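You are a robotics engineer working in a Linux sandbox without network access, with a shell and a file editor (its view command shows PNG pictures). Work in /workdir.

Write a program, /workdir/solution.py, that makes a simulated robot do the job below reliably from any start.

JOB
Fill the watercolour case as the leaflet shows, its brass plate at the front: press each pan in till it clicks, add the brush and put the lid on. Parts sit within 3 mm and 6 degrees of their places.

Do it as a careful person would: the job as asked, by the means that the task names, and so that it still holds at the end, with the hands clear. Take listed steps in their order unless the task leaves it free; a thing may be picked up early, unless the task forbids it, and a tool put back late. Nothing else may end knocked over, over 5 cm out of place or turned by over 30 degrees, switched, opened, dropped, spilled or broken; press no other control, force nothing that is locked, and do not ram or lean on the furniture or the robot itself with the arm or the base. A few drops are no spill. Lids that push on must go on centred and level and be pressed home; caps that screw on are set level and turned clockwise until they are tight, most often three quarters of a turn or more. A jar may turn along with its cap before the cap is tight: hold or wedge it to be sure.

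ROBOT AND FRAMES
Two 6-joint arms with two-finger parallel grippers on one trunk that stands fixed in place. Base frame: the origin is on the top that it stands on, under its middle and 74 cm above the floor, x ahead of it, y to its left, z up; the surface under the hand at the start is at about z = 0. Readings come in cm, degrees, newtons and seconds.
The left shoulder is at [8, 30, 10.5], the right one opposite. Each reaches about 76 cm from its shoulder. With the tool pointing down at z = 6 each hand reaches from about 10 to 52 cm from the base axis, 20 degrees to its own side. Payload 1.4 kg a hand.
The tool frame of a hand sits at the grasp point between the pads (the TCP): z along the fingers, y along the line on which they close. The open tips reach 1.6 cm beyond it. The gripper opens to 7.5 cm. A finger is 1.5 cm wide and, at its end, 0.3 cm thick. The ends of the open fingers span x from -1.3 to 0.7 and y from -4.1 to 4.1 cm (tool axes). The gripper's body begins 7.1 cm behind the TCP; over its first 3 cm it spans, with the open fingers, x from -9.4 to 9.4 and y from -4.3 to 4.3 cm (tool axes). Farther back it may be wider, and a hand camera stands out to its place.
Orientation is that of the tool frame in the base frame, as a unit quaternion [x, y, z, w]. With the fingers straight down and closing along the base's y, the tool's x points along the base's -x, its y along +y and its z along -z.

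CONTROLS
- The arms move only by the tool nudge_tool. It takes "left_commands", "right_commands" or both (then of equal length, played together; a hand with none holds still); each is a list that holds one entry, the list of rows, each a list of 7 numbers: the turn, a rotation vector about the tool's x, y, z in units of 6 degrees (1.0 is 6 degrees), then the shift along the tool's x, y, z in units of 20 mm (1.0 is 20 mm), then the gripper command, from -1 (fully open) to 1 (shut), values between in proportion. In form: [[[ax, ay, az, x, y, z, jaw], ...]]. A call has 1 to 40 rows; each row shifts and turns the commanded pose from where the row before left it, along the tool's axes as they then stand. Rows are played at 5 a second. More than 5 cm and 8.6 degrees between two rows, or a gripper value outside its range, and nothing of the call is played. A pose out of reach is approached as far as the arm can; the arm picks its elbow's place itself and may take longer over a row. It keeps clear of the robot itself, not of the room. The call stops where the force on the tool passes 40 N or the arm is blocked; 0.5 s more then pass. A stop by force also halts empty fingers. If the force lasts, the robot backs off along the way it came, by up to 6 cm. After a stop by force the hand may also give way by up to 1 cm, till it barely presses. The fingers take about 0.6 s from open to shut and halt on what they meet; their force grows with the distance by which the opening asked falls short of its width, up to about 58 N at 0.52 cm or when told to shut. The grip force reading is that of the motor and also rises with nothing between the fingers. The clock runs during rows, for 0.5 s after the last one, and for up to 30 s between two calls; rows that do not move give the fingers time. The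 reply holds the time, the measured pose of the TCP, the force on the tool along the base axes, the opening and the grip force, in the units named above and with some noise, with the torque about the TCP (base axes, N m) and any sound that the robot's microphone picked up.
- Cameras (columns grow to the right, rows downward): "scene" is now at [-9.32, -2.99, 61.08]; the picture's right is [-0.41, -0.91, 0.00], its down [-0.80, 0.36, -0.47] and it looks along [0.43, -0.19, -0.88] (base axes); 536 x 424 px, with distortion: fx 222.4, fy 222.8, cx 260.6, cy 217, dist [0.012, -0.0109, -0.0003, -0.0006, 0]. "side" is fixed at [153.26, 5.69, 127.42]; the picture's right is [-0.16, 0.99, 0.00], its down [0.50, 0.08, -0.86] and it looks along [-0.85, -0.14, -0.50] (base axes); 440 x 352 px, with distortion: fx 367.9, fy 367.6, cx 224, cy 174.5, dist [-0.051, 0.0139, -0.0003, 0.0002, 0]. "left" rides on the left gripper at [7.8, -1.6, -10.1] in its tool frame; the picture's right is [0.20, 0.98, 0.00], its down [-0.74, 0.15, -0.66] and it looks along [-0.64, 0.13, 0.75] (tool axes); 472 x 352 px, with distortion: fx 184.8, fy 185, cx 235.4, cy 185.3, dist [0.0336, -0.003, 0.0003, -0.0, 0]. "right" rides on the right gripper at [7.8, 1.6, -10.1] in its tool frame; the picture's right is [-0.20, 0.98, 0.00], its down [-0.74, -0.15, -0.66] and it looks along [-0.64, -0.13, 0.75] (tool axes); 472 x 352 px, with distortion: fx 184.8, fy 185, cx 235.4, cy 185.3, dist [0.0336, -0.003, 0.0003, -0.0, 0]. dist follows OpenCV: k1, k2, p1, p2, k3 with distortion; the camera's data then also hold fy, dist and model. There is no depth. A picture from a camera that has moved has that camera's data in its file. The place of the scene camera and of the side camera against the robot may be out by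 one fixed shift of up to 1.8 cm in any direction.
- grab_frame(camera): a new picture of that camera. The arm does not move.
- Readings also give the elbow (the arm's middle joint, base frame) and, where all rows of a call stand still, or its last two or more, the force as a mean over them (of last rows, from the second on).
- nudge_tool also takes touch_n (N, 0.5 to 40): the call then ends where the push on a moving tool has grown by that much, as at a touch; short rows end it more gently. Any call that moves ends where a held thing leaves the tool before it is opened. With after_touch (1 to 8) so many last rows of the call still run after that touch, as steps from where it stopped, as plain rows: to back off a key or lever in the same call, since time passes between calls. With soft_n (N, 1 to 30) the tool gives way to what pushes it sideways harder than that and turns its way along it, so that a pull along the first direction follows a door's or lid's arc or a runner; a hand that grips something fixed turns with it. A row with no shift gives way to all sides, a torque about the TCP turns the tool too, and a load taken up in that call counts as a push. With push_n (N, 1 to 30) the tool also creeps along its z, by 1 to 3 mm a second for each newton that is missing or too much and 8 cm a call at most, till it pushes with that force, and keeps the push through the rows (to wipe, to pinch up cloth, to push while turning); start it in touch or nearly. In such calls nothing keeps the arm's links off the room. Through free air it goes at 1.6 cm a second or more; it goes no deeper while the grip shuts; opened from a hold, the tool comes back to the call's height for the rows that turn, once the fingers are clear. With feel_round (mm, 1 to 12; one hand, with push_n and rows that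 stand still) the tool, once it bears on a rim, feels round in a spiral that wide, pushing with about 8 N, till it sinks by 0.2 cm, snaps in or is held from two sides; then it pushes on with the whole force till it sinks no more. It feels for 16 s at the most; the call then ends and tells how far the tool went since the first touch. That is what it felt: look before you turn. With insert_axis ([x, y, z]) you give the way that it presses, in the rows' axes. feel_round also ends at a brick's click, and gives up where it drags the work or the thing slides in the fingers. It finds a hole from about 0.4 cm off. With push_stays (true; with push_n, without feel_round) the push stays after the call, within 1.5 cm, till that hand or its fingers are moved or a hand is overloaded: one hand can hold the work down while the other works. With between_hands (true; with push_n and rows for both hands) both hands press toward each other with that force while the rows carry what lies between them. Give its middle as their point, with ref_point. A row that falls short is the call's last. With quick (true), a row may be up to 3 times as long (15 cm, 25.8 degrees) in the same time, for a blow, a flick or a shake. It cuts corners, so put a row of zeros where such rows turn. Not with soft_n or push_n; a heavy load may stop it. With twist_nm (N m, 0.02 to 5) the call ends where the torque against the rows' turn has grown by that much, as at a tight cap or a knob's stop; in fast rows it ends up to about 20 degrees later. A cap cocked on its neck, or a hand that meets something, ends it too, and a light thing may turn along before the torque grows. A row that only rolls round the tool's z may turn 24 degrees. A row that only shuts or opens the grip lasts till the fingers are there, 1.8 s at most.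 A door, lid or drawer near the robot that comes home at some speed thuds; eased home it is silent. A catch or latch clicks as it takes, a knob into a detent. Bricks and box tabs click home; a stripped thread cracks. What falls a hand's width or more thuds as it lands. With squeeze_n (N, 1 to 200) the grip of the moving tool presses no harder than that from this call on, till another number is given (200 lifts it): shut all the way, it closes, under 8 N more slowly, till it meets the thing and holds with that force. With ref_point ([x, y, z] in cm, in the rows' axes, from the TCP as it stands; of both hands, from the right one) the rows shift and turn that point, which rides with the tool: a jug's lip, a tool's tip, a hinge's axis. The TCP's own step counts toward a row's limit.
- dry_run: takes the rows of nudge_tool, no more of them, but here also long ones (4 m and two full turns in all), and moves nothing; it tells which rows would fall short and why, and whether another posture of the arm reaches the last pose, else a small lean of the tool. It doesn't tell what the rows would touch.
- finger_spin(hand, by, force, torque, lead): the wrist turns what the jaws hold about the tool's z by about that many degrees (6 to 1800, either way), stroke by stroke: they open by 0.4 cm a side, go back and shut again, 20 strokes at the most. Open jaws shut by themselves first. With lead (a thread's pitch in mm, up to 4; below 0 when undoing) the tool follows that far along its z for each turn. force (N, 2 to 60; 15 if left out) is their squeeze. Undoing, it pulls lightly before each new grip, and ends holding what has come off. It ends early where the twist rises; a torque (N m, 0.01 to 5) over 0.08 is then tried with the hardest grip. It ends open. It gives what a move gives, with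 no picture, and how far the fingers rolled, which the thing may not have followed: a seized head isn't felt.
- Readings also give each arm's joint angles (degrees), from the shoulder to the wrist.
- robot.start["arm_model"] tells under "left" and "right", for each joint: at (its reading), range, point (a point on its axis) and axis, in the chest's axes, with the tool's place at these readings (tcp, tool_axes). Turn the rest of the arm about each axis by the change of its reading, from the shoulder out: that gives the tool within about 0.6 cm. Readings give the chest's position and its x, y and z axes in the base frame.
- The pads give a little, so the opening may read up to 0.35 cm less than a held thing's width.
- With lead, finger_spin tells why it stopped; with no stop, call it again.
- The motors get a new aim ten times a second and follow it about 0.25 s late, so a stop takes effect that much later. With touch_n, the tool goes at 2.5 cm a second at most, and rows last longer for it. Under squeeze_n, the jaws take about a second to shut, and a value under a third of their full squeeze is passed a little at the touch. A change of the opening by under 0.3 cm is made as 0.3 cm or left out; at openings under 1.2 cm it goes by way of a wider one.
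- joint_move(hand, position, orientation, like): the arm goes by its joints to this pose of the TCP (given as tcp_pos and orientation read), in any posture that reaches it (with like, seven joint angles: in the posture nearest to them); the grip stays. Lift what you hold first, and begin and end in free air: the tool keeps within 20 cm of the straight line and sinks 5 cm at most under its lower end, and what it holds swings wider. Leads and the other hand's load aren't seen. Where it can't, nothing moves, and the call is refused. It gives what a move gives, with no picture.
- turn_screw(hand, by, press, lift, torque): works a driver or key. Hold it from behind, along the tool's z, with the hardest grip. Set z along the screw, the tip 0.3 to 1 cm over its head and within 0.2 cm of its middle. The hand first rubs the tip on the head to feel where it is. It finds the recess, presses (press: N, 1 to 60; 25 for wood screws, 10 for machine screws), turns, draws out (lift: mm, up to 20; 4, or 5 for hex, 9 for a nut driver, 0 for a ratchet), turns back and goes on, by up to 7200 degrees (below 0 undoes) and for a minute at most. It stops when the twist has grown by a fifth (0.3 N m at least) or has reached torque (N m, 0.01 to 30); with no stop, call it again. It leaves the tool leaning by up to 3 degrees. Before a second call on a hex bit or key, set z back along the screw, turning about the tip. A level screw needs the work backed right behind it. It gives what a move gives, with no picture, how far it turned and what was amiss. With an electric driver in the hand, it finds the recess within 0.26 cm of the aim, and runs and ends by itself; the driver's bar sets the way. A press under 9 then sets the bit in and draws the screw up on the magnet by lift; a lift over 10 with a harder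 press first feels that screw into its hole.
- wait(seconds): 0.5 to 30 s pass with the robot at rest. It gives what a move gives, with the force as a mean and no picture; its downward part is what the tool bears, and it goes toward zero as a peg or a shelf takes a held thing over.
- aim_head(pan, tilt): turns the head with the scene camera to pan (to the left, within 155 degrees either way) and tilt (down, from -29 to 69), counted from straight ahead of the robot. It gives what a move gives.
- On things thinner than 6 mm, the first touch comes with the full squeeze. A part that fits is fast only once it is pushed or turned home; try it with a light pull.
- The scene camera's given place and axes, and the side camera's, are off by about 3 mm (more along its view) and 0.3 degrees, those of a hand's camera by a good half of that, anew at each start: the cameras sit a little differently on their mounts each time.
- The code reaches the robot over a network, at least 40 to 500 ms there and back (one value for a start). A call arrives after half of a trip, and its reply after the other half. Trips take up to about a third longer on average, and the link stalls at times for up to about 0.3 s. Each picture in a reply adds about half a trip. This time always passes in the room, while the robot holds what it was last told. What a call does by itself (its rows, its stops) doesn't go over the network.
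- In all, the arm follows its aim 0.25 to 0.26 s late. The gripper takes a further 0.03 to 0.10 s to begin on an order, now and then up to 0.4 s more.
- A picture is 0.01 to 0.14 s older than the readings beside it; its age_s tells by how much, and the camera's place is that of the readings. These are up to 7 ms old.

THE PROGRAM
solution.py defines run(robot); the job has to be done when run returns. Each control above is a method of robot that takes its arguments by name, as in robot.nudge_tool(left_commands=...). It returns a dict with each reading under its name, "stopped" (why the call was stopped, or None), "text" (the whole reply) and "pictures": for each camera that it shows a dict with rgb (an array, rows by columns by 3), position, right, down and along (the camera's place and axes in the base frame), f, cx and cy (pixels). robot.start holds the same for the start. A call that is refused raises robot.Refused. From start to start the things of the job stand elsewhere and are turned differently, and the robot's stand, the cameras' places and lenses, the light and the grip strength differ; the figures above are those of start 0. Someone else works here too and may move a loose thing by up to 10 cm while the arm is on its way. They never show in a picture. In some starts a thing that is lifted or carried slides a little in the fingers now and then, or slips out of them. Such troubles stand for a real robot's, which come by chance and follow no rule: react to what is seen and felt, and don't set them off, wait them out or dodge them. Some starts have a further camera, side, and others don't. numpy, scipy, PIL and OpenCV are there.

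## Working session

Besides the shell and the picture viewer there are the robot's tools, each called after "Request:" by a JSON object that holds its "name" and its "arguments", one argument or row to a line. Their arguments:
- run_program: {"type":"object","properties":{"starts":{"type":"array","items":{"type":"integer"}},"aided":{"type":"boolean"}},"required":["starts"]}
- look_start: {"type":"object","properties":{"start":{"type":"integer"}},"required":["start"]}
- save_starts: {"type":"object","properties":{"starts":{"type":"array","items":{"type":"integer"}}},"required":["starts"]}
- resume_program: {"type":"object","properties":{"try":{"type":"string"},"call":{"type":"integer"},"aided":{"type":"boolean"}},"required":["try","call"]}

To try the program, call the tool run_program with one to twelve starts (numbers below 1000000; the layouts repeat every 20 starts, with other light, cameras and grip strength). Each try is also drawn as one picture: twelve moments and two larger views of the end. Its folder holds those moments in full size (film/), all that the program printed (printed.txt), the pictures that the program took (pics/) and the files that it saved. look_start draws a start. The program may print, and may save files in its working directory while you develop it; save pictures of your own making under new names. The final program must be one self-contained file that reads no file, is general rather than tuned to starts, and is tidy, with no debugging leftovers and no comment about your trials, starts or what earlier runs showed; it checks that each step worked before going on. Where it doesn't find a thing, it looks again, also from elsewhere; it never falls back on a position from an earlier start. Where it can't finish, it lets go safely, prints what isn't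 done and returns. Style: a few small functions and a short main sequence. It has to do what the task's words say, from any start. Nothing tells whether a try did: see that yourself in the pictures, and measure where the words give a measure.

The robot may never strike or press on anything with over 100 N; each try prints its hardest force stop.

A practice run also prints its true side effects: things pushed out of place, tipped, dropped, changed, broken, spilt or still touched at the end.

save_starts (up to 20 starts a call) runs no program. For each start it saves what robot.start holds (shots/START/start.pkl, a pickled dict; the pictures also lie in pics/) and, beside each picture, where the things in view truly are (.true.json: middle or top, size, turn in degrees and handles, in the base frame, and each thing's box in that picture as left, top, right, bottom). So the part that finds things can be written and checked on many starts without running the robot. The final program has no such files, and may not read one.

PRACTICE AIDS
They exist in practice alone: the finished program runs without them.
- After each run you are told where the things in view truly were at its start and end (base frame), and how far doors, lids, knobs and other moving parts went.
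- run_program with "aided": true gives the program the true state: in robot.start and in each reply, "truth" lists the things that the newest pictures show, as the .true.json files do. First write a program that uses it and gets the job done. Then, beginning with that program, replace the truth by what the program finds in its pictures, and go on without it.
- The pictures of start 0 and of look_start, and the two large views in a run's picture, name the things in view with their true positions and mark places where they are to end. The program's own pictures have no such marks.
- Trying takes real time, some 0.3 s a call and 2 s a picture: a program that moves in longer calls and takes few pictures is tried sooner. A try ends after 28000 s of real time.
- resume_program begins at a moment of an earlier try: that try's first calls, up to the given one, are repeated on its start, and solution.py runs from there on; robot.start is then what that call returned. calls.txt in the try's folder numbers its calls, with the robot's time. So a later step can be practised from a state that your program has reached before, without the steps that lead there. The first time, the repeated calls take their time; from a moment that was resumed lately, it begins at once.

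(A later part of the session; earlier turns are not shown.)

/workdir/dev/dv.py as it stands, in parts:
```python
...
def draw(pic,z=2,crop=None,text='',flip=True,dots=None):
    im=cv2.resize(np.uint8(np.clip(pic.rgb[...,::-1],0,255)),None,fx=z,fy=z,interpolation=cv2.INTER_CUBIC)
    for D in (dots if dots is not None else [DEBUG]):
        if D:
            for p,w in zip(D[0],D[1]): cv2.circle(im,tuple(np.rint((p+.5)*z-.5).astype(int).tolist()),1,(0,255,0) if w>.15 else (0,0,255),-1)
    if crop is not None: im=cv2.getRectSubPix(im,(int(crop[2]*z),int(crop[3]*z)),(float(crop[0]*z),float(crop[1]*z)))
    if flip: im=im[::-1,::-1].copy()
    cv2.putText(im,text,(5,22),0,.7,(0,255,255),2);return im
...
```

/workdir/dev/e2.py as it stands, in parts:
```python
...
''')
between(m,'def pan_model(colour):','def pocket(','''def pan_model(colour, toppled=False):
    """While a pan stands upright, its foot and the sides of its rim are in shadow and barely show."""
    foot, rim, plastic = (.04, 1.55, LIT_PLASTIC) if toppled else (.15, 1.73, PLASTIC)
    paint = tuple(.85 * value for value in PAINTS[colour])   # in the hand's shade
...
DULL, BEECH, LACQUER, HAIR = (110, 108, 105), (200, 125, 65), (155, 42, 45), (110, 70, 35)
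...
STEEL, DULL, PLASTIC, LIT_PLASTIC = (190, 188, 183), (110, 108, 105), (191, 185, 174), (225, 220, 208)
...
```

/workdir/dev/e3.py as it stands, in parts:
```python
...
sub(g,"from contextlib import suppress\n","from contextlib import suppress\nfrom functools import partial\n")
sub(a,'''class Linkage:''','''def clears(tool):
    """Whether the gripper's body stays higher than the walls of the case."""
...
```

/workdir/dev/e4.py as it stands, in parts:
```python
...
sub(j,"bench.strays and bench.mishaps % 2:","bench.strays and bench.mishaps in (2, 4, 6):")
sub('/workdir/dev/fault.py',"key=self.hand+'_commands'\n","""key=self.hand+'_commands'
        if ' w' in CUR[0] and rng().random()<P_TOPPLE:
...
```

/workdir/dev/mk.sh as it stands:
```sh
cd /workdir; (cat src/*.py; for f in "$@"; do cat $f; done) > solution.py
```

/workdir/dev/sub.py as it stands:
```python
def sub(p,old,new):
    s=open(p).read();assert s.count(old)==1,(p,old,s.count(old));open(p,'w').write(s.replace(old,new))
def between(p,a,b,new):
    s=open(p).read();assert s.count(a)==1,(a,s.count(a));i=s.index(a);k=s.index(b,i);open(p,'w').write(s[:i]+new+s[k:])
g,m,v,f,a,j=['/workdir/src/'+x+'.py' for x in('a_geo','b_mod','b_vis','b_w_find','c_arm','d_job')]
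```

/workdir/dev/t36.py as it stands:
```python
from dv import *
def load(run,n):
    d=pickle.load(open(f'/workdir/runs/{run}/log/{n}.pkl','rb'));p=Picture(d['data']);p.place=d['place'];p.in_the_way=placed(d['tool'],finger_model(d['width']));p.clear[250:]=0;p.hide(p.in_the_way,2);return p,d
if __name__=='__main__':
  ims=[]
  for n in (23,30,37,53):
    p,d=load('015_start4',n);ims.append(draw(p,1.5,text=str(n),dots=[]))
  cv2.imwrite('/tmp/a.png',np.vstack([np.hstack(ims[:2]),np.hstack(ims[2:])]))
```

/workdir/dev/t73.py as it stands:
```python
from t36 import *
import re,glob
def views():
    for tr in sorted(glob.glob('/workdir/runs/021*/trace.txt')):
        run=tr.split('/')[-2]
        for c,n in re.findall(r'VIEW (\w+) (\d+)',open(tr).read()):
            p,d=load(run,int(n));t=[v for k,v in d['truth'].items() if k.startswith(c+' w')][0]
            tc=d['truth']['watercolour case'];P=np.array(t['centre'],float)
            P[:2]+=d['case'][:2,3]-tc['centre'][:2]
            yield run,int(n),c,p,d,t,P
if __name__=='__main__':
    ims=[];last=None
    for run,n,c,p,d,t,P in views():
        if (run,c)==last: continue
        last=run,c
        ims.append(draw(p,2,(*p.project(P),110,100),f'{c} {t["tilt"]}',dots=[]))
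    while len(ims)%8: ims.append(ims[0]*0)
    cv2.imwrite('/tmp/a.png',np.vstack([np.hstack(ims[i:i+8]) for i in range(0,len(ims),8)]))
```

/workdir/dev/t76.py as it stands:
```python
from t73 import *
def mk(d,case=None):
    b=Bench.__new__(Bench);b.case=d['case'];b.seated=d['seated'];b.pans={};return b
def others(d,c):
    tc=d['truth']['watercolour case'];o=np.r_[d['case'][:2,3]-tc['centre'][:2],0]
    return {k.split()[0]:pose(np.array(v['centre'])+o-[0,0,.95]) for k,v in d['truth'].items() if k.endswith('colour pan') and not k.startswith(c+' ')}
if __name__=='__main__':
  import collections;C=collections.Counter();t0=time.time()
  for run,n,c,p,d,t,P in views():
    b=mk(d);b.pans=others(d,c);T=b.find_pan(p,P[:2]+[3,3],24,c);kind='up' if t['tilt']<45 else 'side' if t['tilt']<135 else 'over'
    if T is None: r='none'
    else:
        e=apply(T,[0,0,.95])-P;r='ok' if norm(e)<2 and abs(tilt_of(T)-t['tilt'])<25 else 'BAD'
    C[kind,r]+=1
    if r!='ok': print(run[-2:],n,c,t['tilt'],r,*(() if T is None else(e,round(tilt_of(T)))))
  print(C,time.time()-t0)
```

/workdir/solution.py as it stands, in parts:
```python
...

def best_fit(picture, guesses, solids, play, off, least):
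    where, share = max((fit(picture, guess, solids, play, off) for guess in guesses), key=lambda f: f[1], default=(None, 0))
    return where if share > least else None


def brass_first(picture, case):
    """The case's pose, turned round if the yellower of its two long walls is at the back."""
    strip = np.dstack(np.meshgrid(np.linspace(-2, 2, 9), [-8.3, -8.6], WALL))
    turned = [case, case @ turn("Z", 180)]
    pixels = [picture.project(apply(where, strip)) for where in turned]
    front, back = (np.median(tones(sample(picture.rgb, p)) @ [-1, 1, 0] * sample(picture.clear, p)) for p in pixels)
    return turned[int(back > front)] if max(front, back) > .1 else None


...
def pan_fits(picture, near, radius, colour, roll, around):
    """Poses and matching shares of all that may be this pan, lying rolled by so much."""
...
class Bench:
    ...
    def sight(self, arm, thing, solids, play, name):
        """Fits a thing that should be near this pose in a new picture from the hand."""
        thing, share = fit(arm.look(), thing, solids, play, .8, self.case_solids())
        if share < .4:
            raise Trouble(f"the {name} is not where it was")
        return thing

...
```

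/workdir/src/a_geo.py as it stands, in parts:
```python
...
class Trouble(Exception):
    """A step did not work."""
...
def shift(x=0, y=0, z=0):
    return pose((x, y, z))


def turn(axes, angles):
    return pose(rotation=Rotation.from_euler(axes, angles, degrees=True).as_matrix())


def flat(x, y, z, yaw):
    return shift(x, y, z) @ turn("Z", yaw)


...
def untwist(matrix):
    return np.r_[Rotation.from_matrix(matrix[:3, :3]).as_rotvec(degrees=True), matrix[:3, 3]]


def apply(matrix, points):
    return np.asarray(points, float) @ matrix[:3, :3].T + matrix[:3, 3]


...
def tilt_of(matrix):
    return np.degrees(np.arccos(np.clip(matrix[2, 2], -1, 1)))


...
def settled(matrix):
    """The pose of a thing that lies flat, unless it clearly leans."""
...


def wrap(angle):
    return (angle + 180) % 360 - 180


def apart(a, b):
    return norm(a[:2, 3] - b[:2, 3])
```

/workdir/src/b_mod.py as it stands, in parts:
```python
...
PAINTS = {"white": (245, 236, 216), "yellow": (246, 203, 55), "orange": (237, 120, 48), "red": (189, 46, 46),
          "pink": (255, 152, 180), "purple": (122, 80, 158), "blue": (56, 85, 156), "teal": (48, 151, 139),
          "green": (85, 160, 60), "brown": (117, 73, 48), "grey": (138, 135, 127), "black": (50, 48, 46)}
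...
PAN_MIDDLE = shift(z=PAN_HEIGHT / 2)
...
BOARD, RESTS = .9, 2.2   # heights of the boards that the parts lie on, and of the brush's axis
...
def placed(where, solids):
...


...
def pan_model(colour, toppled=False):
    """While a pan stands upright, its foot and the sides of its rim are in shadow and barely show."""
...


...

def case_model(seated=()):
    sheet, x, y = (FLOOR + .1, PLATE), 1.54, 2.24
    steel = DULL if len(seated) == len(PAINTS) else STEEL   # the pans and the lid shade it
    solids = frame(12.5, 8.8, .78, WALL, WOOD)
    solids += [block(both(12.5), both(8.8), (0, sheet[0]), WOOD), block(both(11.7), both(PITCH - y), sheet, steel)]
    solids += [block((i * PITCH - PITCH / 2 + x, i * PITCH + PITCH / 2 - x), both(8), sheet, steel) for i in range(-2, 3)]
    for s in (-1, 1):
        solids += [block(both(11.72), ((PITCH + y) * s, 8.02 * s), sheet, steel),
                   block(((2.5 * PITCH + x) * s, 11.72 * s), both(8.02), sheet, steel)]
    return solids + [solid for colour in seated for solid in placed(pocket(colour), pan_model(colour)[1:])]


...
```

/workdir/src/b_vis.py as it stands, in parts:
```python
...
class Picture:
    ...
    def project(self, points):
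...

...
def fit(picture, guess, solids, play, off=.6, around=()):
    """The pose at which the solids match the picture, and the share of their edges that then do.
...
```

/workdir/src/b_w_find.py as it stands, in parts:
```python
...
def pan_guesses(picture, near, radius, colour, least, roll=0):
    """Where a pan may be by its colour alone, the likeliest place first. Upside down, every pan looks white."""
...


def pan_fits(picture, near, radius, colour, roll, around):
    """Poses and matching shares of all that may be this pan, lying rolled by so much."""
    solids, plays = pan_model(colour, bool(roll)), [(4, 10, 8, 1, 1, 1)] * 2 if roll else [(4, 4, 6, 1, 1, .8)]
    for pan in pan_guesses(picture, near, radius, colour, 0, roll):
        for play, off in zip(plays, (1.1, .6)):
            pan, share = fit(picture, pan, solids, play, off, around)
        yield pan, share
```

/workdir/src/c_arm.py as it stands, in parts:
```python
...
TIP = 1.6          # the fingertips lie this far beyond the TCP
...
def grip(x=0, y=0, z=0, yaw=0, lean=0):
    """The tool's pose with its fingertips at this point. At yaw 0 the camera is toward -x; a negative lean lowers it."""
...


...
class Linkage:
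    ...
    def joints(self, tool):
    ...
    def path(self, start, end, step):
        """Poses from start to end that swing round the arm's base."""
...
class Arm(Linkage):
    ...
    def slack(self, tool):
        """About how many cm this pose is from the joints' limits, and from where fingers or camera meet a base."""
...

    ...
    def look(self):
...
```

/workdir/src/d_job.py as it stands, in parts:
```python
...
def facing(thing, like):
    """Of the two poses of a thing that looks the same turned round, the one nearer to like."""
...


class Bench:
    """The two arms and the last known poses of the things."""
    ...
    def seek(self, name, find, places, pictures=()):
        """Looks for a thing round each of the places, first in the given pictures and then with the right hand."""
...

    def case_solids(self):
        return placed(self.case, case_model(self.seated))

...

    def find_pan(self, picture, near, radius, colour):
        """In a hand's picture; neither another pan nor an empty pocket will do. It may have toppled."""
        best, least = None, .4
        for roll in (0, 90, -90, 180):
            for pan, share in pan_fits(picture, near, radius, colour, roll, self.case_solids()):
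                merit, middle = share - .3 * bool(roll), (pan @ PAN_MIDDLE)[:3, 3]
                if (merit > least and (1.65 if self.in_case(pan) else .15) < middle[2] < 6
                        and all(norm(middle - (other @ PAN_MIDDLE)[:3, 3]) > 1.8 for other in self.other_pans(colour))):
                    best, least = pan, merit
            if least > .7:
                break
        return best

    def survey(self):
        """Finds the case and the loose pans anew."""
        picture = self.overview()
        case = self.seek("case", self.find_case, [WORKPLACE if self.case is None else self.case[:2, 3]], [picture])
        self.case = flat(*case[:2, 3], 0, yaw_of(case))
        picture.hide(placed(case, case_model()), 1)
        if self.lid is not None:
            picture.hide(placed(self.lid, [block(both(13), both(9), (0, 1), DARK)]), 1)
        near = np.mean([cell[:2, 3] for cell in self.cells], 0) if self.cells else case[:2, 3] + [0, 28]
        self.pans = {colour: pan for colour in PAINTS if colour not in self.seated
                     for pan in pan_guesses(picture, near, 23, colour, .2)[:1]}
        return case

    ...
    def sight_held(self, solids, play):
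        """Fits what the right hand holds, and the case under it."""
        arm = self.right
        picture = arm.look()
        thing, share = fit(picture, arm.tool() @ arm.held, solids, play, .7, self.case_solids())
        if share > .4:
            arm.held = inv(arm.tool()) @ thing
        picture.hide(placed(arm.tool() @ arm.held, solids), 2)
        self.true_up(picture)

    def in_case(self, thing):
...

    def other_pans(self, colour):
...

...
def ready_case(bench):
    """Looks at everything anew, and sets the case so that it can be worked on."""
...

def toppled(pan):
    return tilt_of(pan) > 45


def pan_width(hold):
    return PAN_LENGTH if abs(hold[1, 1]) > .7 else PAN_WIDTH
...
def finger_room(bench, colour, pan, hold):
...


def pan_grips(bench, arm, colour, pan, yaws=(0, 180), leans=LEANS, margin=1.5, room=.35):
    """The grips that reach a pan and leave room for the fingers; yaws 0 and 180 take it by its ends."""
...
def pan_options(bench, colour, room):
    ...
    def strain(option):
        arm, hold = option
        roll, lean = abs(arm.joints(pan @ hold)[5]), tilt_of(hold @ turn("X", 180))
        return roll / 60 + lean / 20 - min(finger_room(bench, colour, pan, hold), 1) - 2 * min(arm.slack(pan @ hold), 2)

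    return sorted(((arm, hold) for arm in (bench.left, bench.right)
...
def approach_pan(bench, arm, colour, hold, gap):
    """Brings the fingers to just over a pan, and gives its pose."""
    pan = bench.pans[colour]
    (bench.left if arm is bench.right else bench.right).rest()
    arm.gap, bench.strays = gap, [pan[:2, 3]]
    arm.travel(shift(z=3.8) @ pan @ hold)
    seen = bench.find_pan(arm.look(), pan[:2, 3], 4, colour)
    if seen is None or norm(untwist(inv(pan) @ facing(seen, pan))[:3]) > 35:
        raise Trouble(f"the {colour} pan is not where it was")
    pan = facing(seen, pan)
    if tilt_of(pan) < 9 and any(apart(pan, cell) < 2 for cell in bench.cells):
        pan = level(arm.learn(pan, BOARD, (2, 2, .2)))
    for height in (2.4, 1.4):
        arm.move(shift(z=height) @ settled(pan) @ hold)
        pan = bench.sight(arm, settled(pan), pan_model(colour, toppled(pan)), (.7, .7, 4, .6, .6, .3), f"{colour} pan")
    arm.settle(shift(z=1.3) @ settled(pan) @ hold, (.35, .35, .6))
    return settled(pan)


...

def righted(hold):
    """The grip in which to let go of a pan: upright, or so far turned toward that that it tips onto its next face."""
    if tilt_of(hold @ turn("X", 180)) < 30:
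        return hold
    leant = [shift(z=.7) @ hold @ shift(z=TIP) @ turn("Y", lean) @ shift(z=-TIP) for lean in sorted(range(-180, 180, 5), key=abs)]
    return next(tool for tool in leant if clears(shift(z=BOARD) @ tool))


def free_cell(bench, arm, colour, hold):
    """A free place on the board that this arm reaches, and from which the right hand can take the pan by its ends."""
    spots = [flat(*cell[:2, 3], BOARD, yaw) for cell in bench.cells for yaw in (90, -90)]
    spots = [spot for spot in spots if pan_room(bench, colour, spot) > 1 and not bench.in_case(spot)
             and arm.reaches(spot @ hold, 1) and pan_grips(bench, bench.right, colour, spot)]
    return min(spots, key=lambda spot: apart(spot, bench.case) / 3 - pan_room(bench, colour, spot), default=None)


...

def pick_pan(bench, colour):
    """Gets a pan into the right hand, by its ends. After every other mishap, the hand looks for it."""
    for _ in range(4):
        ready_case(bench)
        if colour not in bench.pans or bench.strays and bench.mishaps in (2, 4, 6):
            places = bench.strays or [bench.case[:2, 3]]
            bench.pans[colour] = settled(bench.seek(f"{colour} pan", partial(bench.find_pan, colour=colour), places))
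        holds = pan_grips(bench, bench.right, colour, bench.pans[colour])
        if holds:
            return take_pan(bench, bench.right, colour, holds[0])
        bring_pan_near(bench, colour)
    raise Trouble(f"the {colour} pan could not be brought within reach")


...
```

```bash
cd /workdir/dev && cat > e5.py <<'EOF'
from sub import *
between(f,'def pan_fits','\n\n\n' if False else 'yield pan, share','''def fit_pan(picture, pan, colour, around):
    """A pan's pose from a rough guess, and its merit: the matching share, less a toll on the unlikely toppled poses."""
    if not toppled(pan):
        return fit(picture, pan, pan_model(colour), (4, 4, 6, 1, 1, .8), 1.1, around)
    for off in (1.1, .6):
        pan, share = fit(picture, pan, pan_model(colour, True), (4, 10, 8, 1, 1, 1), off, around)
    ''')
sub(f,'yield pan, share','return pan, share - .3')
sub(j,'''def toppled(pan):
    return tilt_of(pan) > 45


''','')
sub(g,'''def wrap(angle)''','''def toppled(matrix):
    return tilt_of(matrix) > 45


def wrap(angle)''')
sub(m,'def pan_model(colour, toppled=False)','def pan_model(colour, lying=False)')
sub(m,'LIT_PLASTIC) if toppled else','LIT_PLASTIC) if lying else')
between(j,'    def find_pan(self','    def survey','''    def plausible(self, pan, colour):
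        """Whether a pan can be at this pose: not afloat, nor sunk in an empty pocket, nor where another one is."""
        middle, (low, high) = (pan @ PAN_MIDDLE)[:3, 3], (1.65, 6) if self.in_case(pan) else (.15, 3.4)
        return low < middle[2] < high and all(norm(middle - (other @ PAN_MIDDLE)[:3, 3]) > 1.8 for other in self.other_pans(colour))

    def find_pan(self, picture, near, radius, colour, like=None):
        """In a hand's picture, upright or toppled; like is the pose that it should about have, if that is known."""
        best, least = None, .4
        for roll in (0, 90, -90, 180):
            for guess in pan_guesses(picture, near, radius, colour, 0, roll) + [like] * (like is not None and roll == 0):
                pan, merit = fit_pan(picture, guess, colour, self.case_solids())
                if like is not None:
                    pan = facing(pan, like)
                    merit *= norm(untwist(inv(like) @ pan)[:3]) < 35
                if merit > least and self.plausible(pan, colour):
                    best, least = pan, merit
            if least > .7:
                break
        return best

''')
sub(j,'''    seen = bench.find_pan(arm.look(), pan[:2, 3], 4, colour)
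    if seen is None or norm(untwist(inv(pan) @ facing(seen, pan))[:3]) > 35:
        raise Trouble(f"the {colour} pan is not where it was")
    pan = facing(seen, pan)
''','''    pan = bench.find_pan(arm.look(), pan[:2, 3], 4, colour, pan)
    if pan is None:
        raise Trouble(f"the {colour} pan is not where it was")
''')
between(j,'def righted(hold)','def free_cell','''def righted(hold):
    """The grip in which to let go of a pan: upright, or else turned so far that it tips over onto its next face."""
    if lean_of(hold) < 30:
        return hold
    tips = shift(z=.7 if lean_of(hold) < 110 else 2.7) @ hold @ shift(z=TIP)
    leant = (tips @ turn("Y", angle) @ shift(z=-TIP) for angle in sorted(range(-180, 180, 2), key=abs))
    return next(tool for tool in leant if clears(shift(z=BOARD) @ tool))


''')
sub(j,'''        roll, lean = abs(arm.joints(pan @ hold)[5]), tilt_of(hold @ turn("X", 180))
        return roll / 60 + lean / 20 - min(finger_room(bench, colour, pan, hold), 1) - 2 * min(arm.slack(pan @ hold), 2)
''','''        return (abs(arm.joints(pan @ hold)[5]) / 60 + (lean_of(hold) / 20) ** 2
                - min(finger_room(bench, colour, pan, hold), 1) - 2 * min(arm.slack(pan @ hold), 2))
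''')
sub(a,'def clears(tool)','''def lean_of(tool):
    return 180 - tilt_of(tool)


def clears(tool)''')
between(j,'def pick_pan','        holds = pan_grips','''def locate_pan(bench, colour):
    """The head camera's find stands, unless a mishap casts doubt on it; then the hand looks."""
    pan = bench.pans.get(colour)
    doubtful = bench.mishaps and bench.strays
    if pan is None or doubtful and (bench.mishaps % 2 == 0 or norm(pan[:2, 3] - bench.strays[0]) > 12):
        places = bench.strays + [(bench.case if pan is None else pan)[:2, 3]]
        pan = bench.pans[colour] = settled(bench.seek(f"{colour} pan", partial(bench.find_pan, colour=colour), places))
    return pan


def pick_pan(bench, colour):
    """Gets a pan into the right hand, by its ends."""
    for _ in range(4):
        ready_case(bench)
''')
sub(j,"holds = pan_grips(bench, bench.right, colour, bench.pans[colour])","holds = pan_grips(bench, bench.right, colour, locate_pan(bench, colour))")
EOF
python e5.py; tail -22 ../src/b_w_find.py; python t76.py | tail -1; cat > /tmp/t.py <<'EOF'
import sys;sys.path.insert(0,'/workdir/dev')
from t76 import *
for r,n,c,like in(('022_start46',310,'red',flat(30.17,-2.9,2.0,-90.7)@turn('X',177)),('022_start44',173,'white',flat(33.84,-6.16,1.54,93.9))):
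    p,d=load(r,n);b=mk(d);print(b.find_pan(p,like[:2,3],4,c,like))
for l in(-20,50,60,90,100,150,-150,175): print(l,round(lean_of(righted(grip(0,0,1.1,0,l)))),end='; ')
EOF
python /tmp/t.py
```

```text
def find_brush(picture, near, radius):
    guesses = [where @ turn("Z", yaw) @ shift(x) for _, where in patches(picture, LACQUER, (14, 1, 9, RESTS), near, radius)[:2]
               for yaw in (0, 180) for x in (-1.5, .5, 2.5, 4.5)]
    return best_fit(picture, guesses, brush_model(), (.1, 2, 4, 1.5, 1, .6), 1.5, .45)


def pan_guesses(picture, near, radius, colour, least, roll=0):
    """Where a pan may be by its colour alone, the likeliest place first. Upside down, every pan looks white."""
    paint, width = PAINTS["white" if roll == 180 else colour], 1.5 if abs(roll) == 90 else 2.7
    found = patches(picture, paint, (4.1, width, 9, BOARD + PAN_HEIGHT + .5 * bool(roll)), near, radius)
    return [where @ inv(PAN_MIDDLE) @ turn("ZY", (90, roll)) @ inv(PAN_MIDDLE) for score, where in found[:5] if score > least]


def fit_pan(picture, pan, colour, around):
    """A pan's pose from a rough guess, and its merit: the matching share, less a toll on the unlikely toppled poses."""
    if not toppled(pan):
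        return fit(picture, pan, pan_model(colour), (4, 4, 6, 1, 1, .8), 1.1, around)
    for off in (1.1, .6):
        pan, share = fit(picture, pan, pan_model(colour, True), (4, 10, 8, 1, 1, 1), off, around)
    return pan, share - .3


Counter({('up', 'ok'): 34, ('over', 'ok'): 24, ('side', 'ok'): 10, ('over', 'none'): 9, ('side', 'BAD'): 5, ('up', 'BAD'): 4, ('up', 'none'): 4, ('over', 'BAD'): 3, ('side', 'none'): 3}) 44.328444719314575
None
None
-20 20; 50 36; 60 36; 90 36; 100 36; 150 44; -150 44; 175 45; 
```

```bash
cd /workdir/dev; cat > /tmp/t.py <<'EOF'
import sys;sys.path.insert(0,'/workdir/dev')
from t76 import *
ims=[]
for r,n,c,like in(('022_start46',310,'red',flat(30.17,-2.9,2.0,-90.7)@turn('X',177)),('022_start44',173,'white',flat(33.84,-6.16,1.54,93.9))):
    p,d=load(r,n);b=mk(d)
    for ar in (b.case_solids(),()):
        T,q=fit_pan(p,like,c,ar);print(T[:3,3],q);ims.append(draw(p,4,(*p.project(apply(like,[0,0,1])),110,110)))
cv2.imwrite('/tmp/a.png',np.hstack(ims))
EOF
python /tmp/t.py
```

```text
[30.   -3.16  2.56] 0.07394957983193279
[30.   -3.16  2.56] 0.07394957983193279
[33.   -6.22  1.58] 0.2
[33.29 -6.51  0.3 ] 0.5268817204301075
```

View /tmp/a.png

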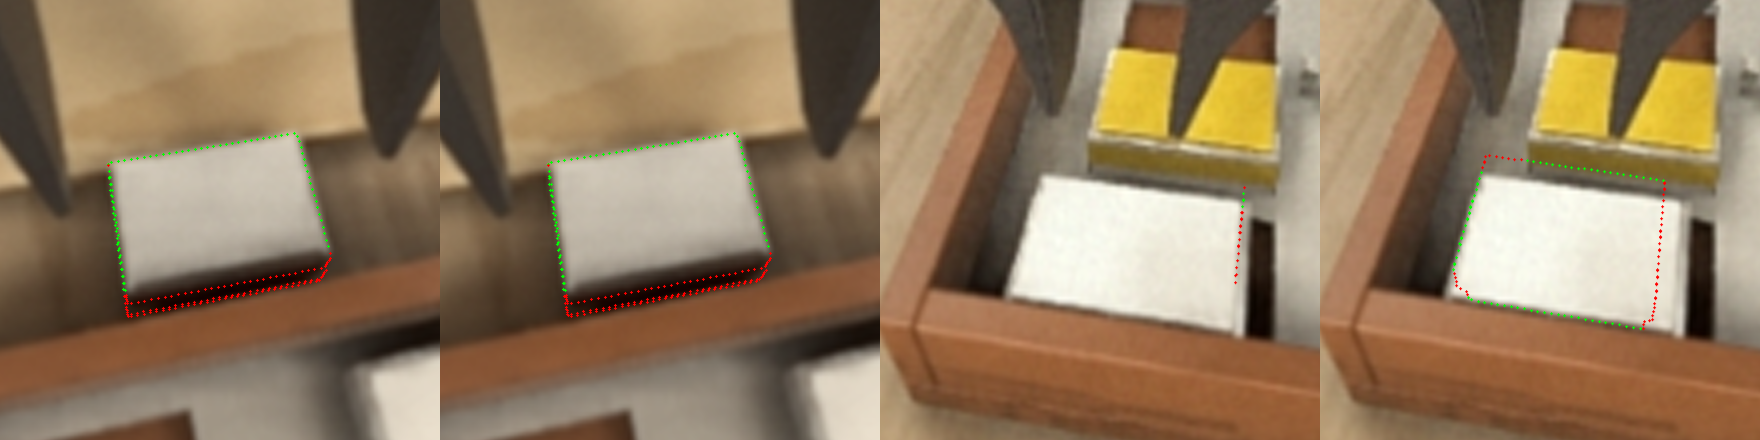

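```bash
cd /workdir/dev; cat > e6.py <<'EOF'
from sub import *
between(f,'def fit_pan',"share - .3",'''def fit_pan(picture, pan, colour, around):
    if not toppled(pan):
        return fit(picture, pan, pan_model(colour), (4, 4, 6, 1, 1, .8), 1.1, around)
    for off in (1.1, .6):
        pan, share = fit(picture, pan, pan_model(colour, True), (4, 10, 8, 1, 1, 1), off, around)
    return pan, ''')
sub(f,'share - .3','share')
sub(j,'''                if like is not None:
                    pan = facing(pan, like)
''','''                if like is None:
                    merit -= .3 * toppled(pan)   # since that is unlikely
                else:
                    pan = facing(pan, like)
''')
sub(m,'def case_model(seated=()):','def case_model(seated=(), shaded=False):')
sub(m,'steel = DULL if len(seated) == len(PAINTS) else STEEL   # the pans and the lid shade it','steel = DULL if shaded or len(seated) == len(PAINTS) else STEEL   # pans, lid and hand shade it')
sub(j,'''    def case_solids(self):
        return placed(self.case, case_model(self.seated))''','''    def case_solids(self, shaded=True):
        return placed(self.case, case_model(self.seated, shaded))''')
sub(j,"play, .7, self.case_solids())","play, .7, self.case_solids(False))")
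EOF
python e6.py; python /tmp/t.py; cat > t71.py <<'EOF'
from t76 import *
items=pickle.load(open('/tmp/incase.pkl','rb'));last=None;cs=Bench.case_solids;R={0:[],1:[]}
for run,n,col,r,yaw,tilt in items:
    key=(run,col,tuple(r.round(1)))
    if key==last: continue
    last=key
    p,d=load(run,n)
    if apart(d['tool'],d['case']@shift(*r))>6: last=None;continue
    s=f'{run[1:3]}_{run[9:]} {n} {col} t{tilt}';b=mk(d);show=col in('white','grey') or tilt>45
    for use in (0,1):
        Bench.case_solids=lambda self: cs(self,use)
        T=b.find_pan(p,d['tool'][:2,3],24,col)
        if T is None: s+=' | None';show=True
        else:
            Q=inv(d['case'])@T;e=apply(Q,[0,0,.95])-r;s+=f' | {e} t{tilt_of(Q):.0f}';show|=norm(e)>.7;R[use].append(norm(e))
    if show: print(s)
print([(len(v),np.median(v),(np.array(v)>.7).sum()) for v in R.values()])
EOF
python t71.py
```

```text
[30.   -3.16  2.56] 0.3739495798319328
[30.   -3.16  2.56] 0.3739495798319328
[32.7  -4.79  2.19] 0.44666666666666666
[33.29 -6.51  0.3 ] 0.5268817204301075
18_0 90 white t0 | [ 2.35 -3.76 -0.37] t2 | [-0.18 -0.15 -0.08] t2
18_18 109 white t0 | [0.25 0.03 0.07] t2 | [0.22 0.1  0.05] t2
19_43 82 white t8 | [ 0.28 -0.12  0.24] t6 | [ 0.16 -0.1   0.1 ] t6
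19_45 522 grey t0 | [ 0.95 -0.42  1.01] t5 | [ 0.22 -0.1   0.18] t2
19_51 95 white t0 | [ 2.98 -3.81 -0.5 ] t1 | [-0.15 -0.18 -0.04] t1
19_58 110 white t13 | [ 0.51 -0.05  0.15] t167 | [ 0.2  -0.    0.02] t8
20_46 218 pink t92 | [ 0.12 -0.03 -0.07] t90 | [ 0.11 -0.02 -0.07] t90
20_46 233 pink t92 | [-0.09 -0.11 -0.02] t90 | [-0.09 -0.11 -0.02] t90
20_46 253 pink t92 | [-0.02 -0.12 -0.07] t90 | [-0.05 -0.09 -0.09] t90
20_46 300 pink t90 | [ 0.08 -0.15 -0.06] t89 | [ 0.05 -0.12 -0.07] t89
20_46 322 pink t90 | [ 0.12 -0.19 -0.1 ] t89 | [ 0.11 -0.19 -0.11] t89
20_46 342 pink t92 | [ 0.02 -0.08 -0.14] t90 | [ 0.08 -0.1  -0.07] t90
20_46 357 pink t90 | [ 0.06 -0.19  0.03] t88 | [-0.02 -0.17 -0.07] t88
20_46 389 pink t90 | [-0.15  0.71 -0.19] t89 | [-0.09  0.49 -0.17] t89
20_46 404 pink t90 | None | None
20_46 424 pink t90 | [ 0.05 -0.08 -0.02] t88 | [ 0.25 -0.07  0.14] t90
20_46 460 pink t90 | None | [-0.18  0.   -0.13] t88
20_46 470 pink t90 | [ 0.22 -0.13  0.3 ] t90 | [-0.04 -0.05  0.05] t88
20_46 502 pink t90 | [-0.03  0.1  -0.09] t88 | [0.06 0.07 0.  ] t88
20_53 114 white t9 | [ 0.35 -0.15  0.29] t0 | [ 0.16 -0.13  0.04] t6
20_53 125 white t9 | [-0.   -0.06  0.09] t2 | [-0.1  -0.04 -0.06] t4
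20_53 156 white t8 | [ 0.23 -0.13  0.34] t2 | [ 0.04 -0.09  0.11] t5
20_53 188 white t0 | [ 0.1  -0.04  0.05] t3 | [ 0.03 -0.09 -0.03] t1
20_53 650 grey t10 | [ 0.11 -0.15 -0.02] t7 | [ 0.13 -0.14  0.01] t8
20_58 220 purple t170 | [-0.01 -0.04 -0.05] t173 | [-0.02 -0.04 -0.09] t173
[(53, np.float64(0.2426353913393848), np.int64(4)), (54, np.float64(0.2116844398239589), np.int64(0))]
```

```bash
cd /workdir/dev; cat t64.py
```

```text
from t36 import *
import glob,re,collections,dv
def P(l):
    x=re.search(r'q([\d.]+) \[(\S+) (\S+) (\S+) \| (\S+) t(\S+)\]',l);return [float(v) for v in x.groups()]
items=[]
for run in sorted(glob.glob('/workdir/runs/019_start*')):
    L=open(run+'/trace.txt').read().split('\n');col=None;k=0;seen=set()
    for i,l in enumerate(L):
        m=re.search(r'> add_pan \d+ (\w+)',l)
        if m: col=m[1]
        if '> add_brush' in l: break
        if '> fit_in' in l: k=0
        m=re.search(r'# look (\d+) right',l)
        if m and '# fit 4 ' in L[i+1] and re.search(r'# fit \d\d q',L[i+2]):
            k+=1
            if k!=2 or col in seen: continue
            seen.add(col);p,d=load(run.split('/')[-1],int(m[1]));t=d['truth'];tc=t['watercolour case'];tp=t[col+' watercolour pan']
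            p2,_=load(run.split('/')[-1],int(m[1]));p2.hide(placed(d['tool']@d['held'],pan_model(col)),2)
            C,_=fit(p2,d['case'],case_model(d['seated']),(2,2,2,1,1,1),1)
            items.append((p,d,col,C,apply(inv(flat(*tc['centre'][:2],0,tc['yaw'])),tp['centre'])))
def model(colour,b=0,h0=.8,h1=1.73,ins=.15,top=1.9,z0=0):
    x, y, paint = 1.5,2.2, tuple(.85 * value for value in PAINTS[colour])
    return [block(both(x-b), both(y-b), (z0, h0), PLASTIC), block(both(x), both(y), (h0, h1), paint),
            block(both(x), both(y), (h1, h1+.02), PLASTIC), block(both(x - ins), both(y - ins), (h1+.02, top), paint)]
def ev(F=fit,play=(.3,2,.3,.3,.05,.2),**g):
    E=collections.defaultdict(list)
    for p,d,col,C,tr in items:
        T=d['tool']@d['held']
        for _ in range(2): T,q=F(p,T,model(col,**g),play,.5,placed(C,case_model(d['seated'])))
        E[col].append([*(apply(inv(C)@T,[0,0,.95])-tr),q])
    A=np.vstack(list(E.values()));print(g,'mean',A.mean(0),'std',A.std(0)[:3],'\n   ',' '.join('%s %.2f/%.2f'%(c[:3],*np.mean(E[c],0)[[0,2]]) for c in PAINTS),flush=True)
if __name__=='__main__':
    for g in ({},{'b':.15},{'b':.25},{'z0':.2},{'z0':.3}): ev(**g)
    src=open('/workdir/src/b_vis.py').read()
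    for gm in (1.5,2.2):
        G=dict(vars(dv));s=src.replace('picture.render(scene, strip(keep, np.arange(-4.75, 5, .5)))[1], 2','lin(picture.render(scene, strip(keep, np.arange(-4.75, 5, .5)))[1]), 2').replace('sum(sample(picture.rgb, line + k * along[keep, None]) for','sum(lin(sample(picture.rgb, line + k * along[keep, None])) for')
        G['lin']=lambda c,gm=gm:170/gm*(np.maximum(c,0)/170)**gm;exec(s,G);print(gm);ev(G['fit'],b=.2)
```

```bash
cd /workdir/dev; cat > t79.py <<'EOF'
from t64 import *
for sh in (False,True):
    E=collections.defaultdict(list)
    for p,d,col,C,tr in items:
        T=d['tool']@d['held']
        for _ in range(2): T,q=fit(p,T,pan_model(col),(.3,8,.3,.6,.05,.4),.7,placed(C,case_model(d['seated'],sh)))
        E[col].append([*(apply(inv(C)@T,[0,0,.95])-tr),q])
    A=np.vstack(list(E.values()));print(sh,'mean',A.mean(0),'std',A.std(0)[:3],'max',abs(A).max(0)[:3],'\n   ',' '.join('%s %.2f/%.2f/q%.2f'%(c[:3],*np.mean(E[c],0)[[0,2]],np.min(E[c],0)[3]) for c in PAINTS),flush=True)
EOF
python t79.py
```

```text
False mean [-0.   -0.09 -0.01  0.94] std [0.07 0.05 0.08] max [0.23 0.25 0.24] 
    whi 0.04/0.05/q0.66 yel 0.01/-0.01/q0.89 ora -0.02/-0.03/q0.91 red -0.02/-0.11/q0.93 pin 0.05/0.07/q0.92 pur 0.04/-0.01/q0.91 blu -0.07/-0.07/q0.91 tea -0.01/0.03/q0.92 gre -0.07/-0.02/q0.91 bro 0.00/-0.03/q0.94 gre 0.03/0.07/q0.88 bla 0.01/-0.04/q0.92
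True mean [ 0.   -0.09 -0.01  0.91] std [0.08 0.05 0.07] max [0.23 0.23 0.22] 
    whi 0.08/0.09/q0.66 yel 0.01/-0.01/q0.80 ora -0.03/-0.04/q0.87 red -0.02/-0.12/q0.88 pin 0.03/0.05/q0.87 pur 0.05/0.01/q0.90 blu -0.06/-0.06/q0.88 tea -0.04/0.01/q0.88 gre -0.08/-0.02/q0.87 bro -0.00/-0.04/q0.92 gre 0.02/0.04/q0.84 bla 0.02/-0.02/q0.91
```

```bash
cd /workdir/dev; cat > e7.py <<'EOF'
from sub import *
sub(j,'''    def case_solids(self, shaded=True):
        return placed(self.case, case_model(self.seated, shaded))''','''    def case_solids(self):
        """The case as a background for other things."""
        return placed(self.case, case_model(self.seated, shaded=True))''')
sub(j,"self.case_solids(False)","self.case_solids()")
between(j,'    def plausible(self','    def survey','''    def pan_fits(self, picture, guesses, colour):
        """The fits from these guesses that are not afloat, nor sunk in an empty pocket, nor where another pan is."""
        others = [(other @ PAN_MIDDLE)[:3, 3] for other in self.other_pans(colour)]
        for guess in guesses:
            pan, share = fit_pan(picture, guess, colour, self.case_solids())
            middle, (low, high) = (pan @ PAN_MIDDLE)[:3, 3], (1.65, 6) if self.in_case(pan) else (.15, 3.4)
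            if low < middle[2] < high and all(norm(middle - other) > 1.8 for other in others):
                yield pan, share

    def find_pan(self, picture, near, radius, colour):
        """In a hand's picture. A toppled pan is unlikely, and has to match much better than an upright one."""
        guesses = [guess for roll in (0, 90, -90, 180) for guess in pan_guesses(picture, near, radius, colour, 0, roll)]
        return best([(pan, share - .3 * toppled(pan)) for pan, share in self.pan_fits(picture, guesses, colour)], .4)

    def sight_pan(self, picture, colour):
        """Finds a pan again in a hand's picture, about as it was last seen."""
        known = self.pans[colour]
        fits = self.pan_fits(picture, [known] + pan_guesses(picture, known[:2, 3], 4, colour, 0), colour)
        pan = best([(facing(pan, known), share) for pan, share in fits], .35)
        if pan is None or norm(untwist(inv(known) @ pan)[:3]) > 35:
            raise Trouble(f"the {colour} pan is not where it was")
        return pan

''')
sub(j,'''    pan = bench.find_pan(arm.look(), pan[:2, 3], 4, colour, pan)
    if pan is None:
        raise Trouble(f"the {colour} pan is not where it was")
''','''    pan = bench.sight_pan(arm.look(), colour)
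''')
between(f,'def best_fit','def brass_first','''def best(fits, least):
    where, share = max(fits, key=lambda found: found[1], default=(None, 0))
    return where if share > least else None


def best_fit(picture, guesses, solids, play, off, least):
    return best([fit(picture, guess, solids, play, off) for guess in guesses], least)


''')
sub(j,"        if share < .4:\n            raise Trouble(f\"the {name} is not where it was\")","        if share < .35:\n            raise Trouble(f\"the {name} is not where it was\")")
sub('/workdir/dev/fault.py',"SEED=1","SEED=2")
EOF
python e7.py; cd ..; sh dev/mk.sh dev/hook.py dev/fault.py; python -c "import ast;ast.parse(open('solution.py').read())"
```

```text
(no output)
```

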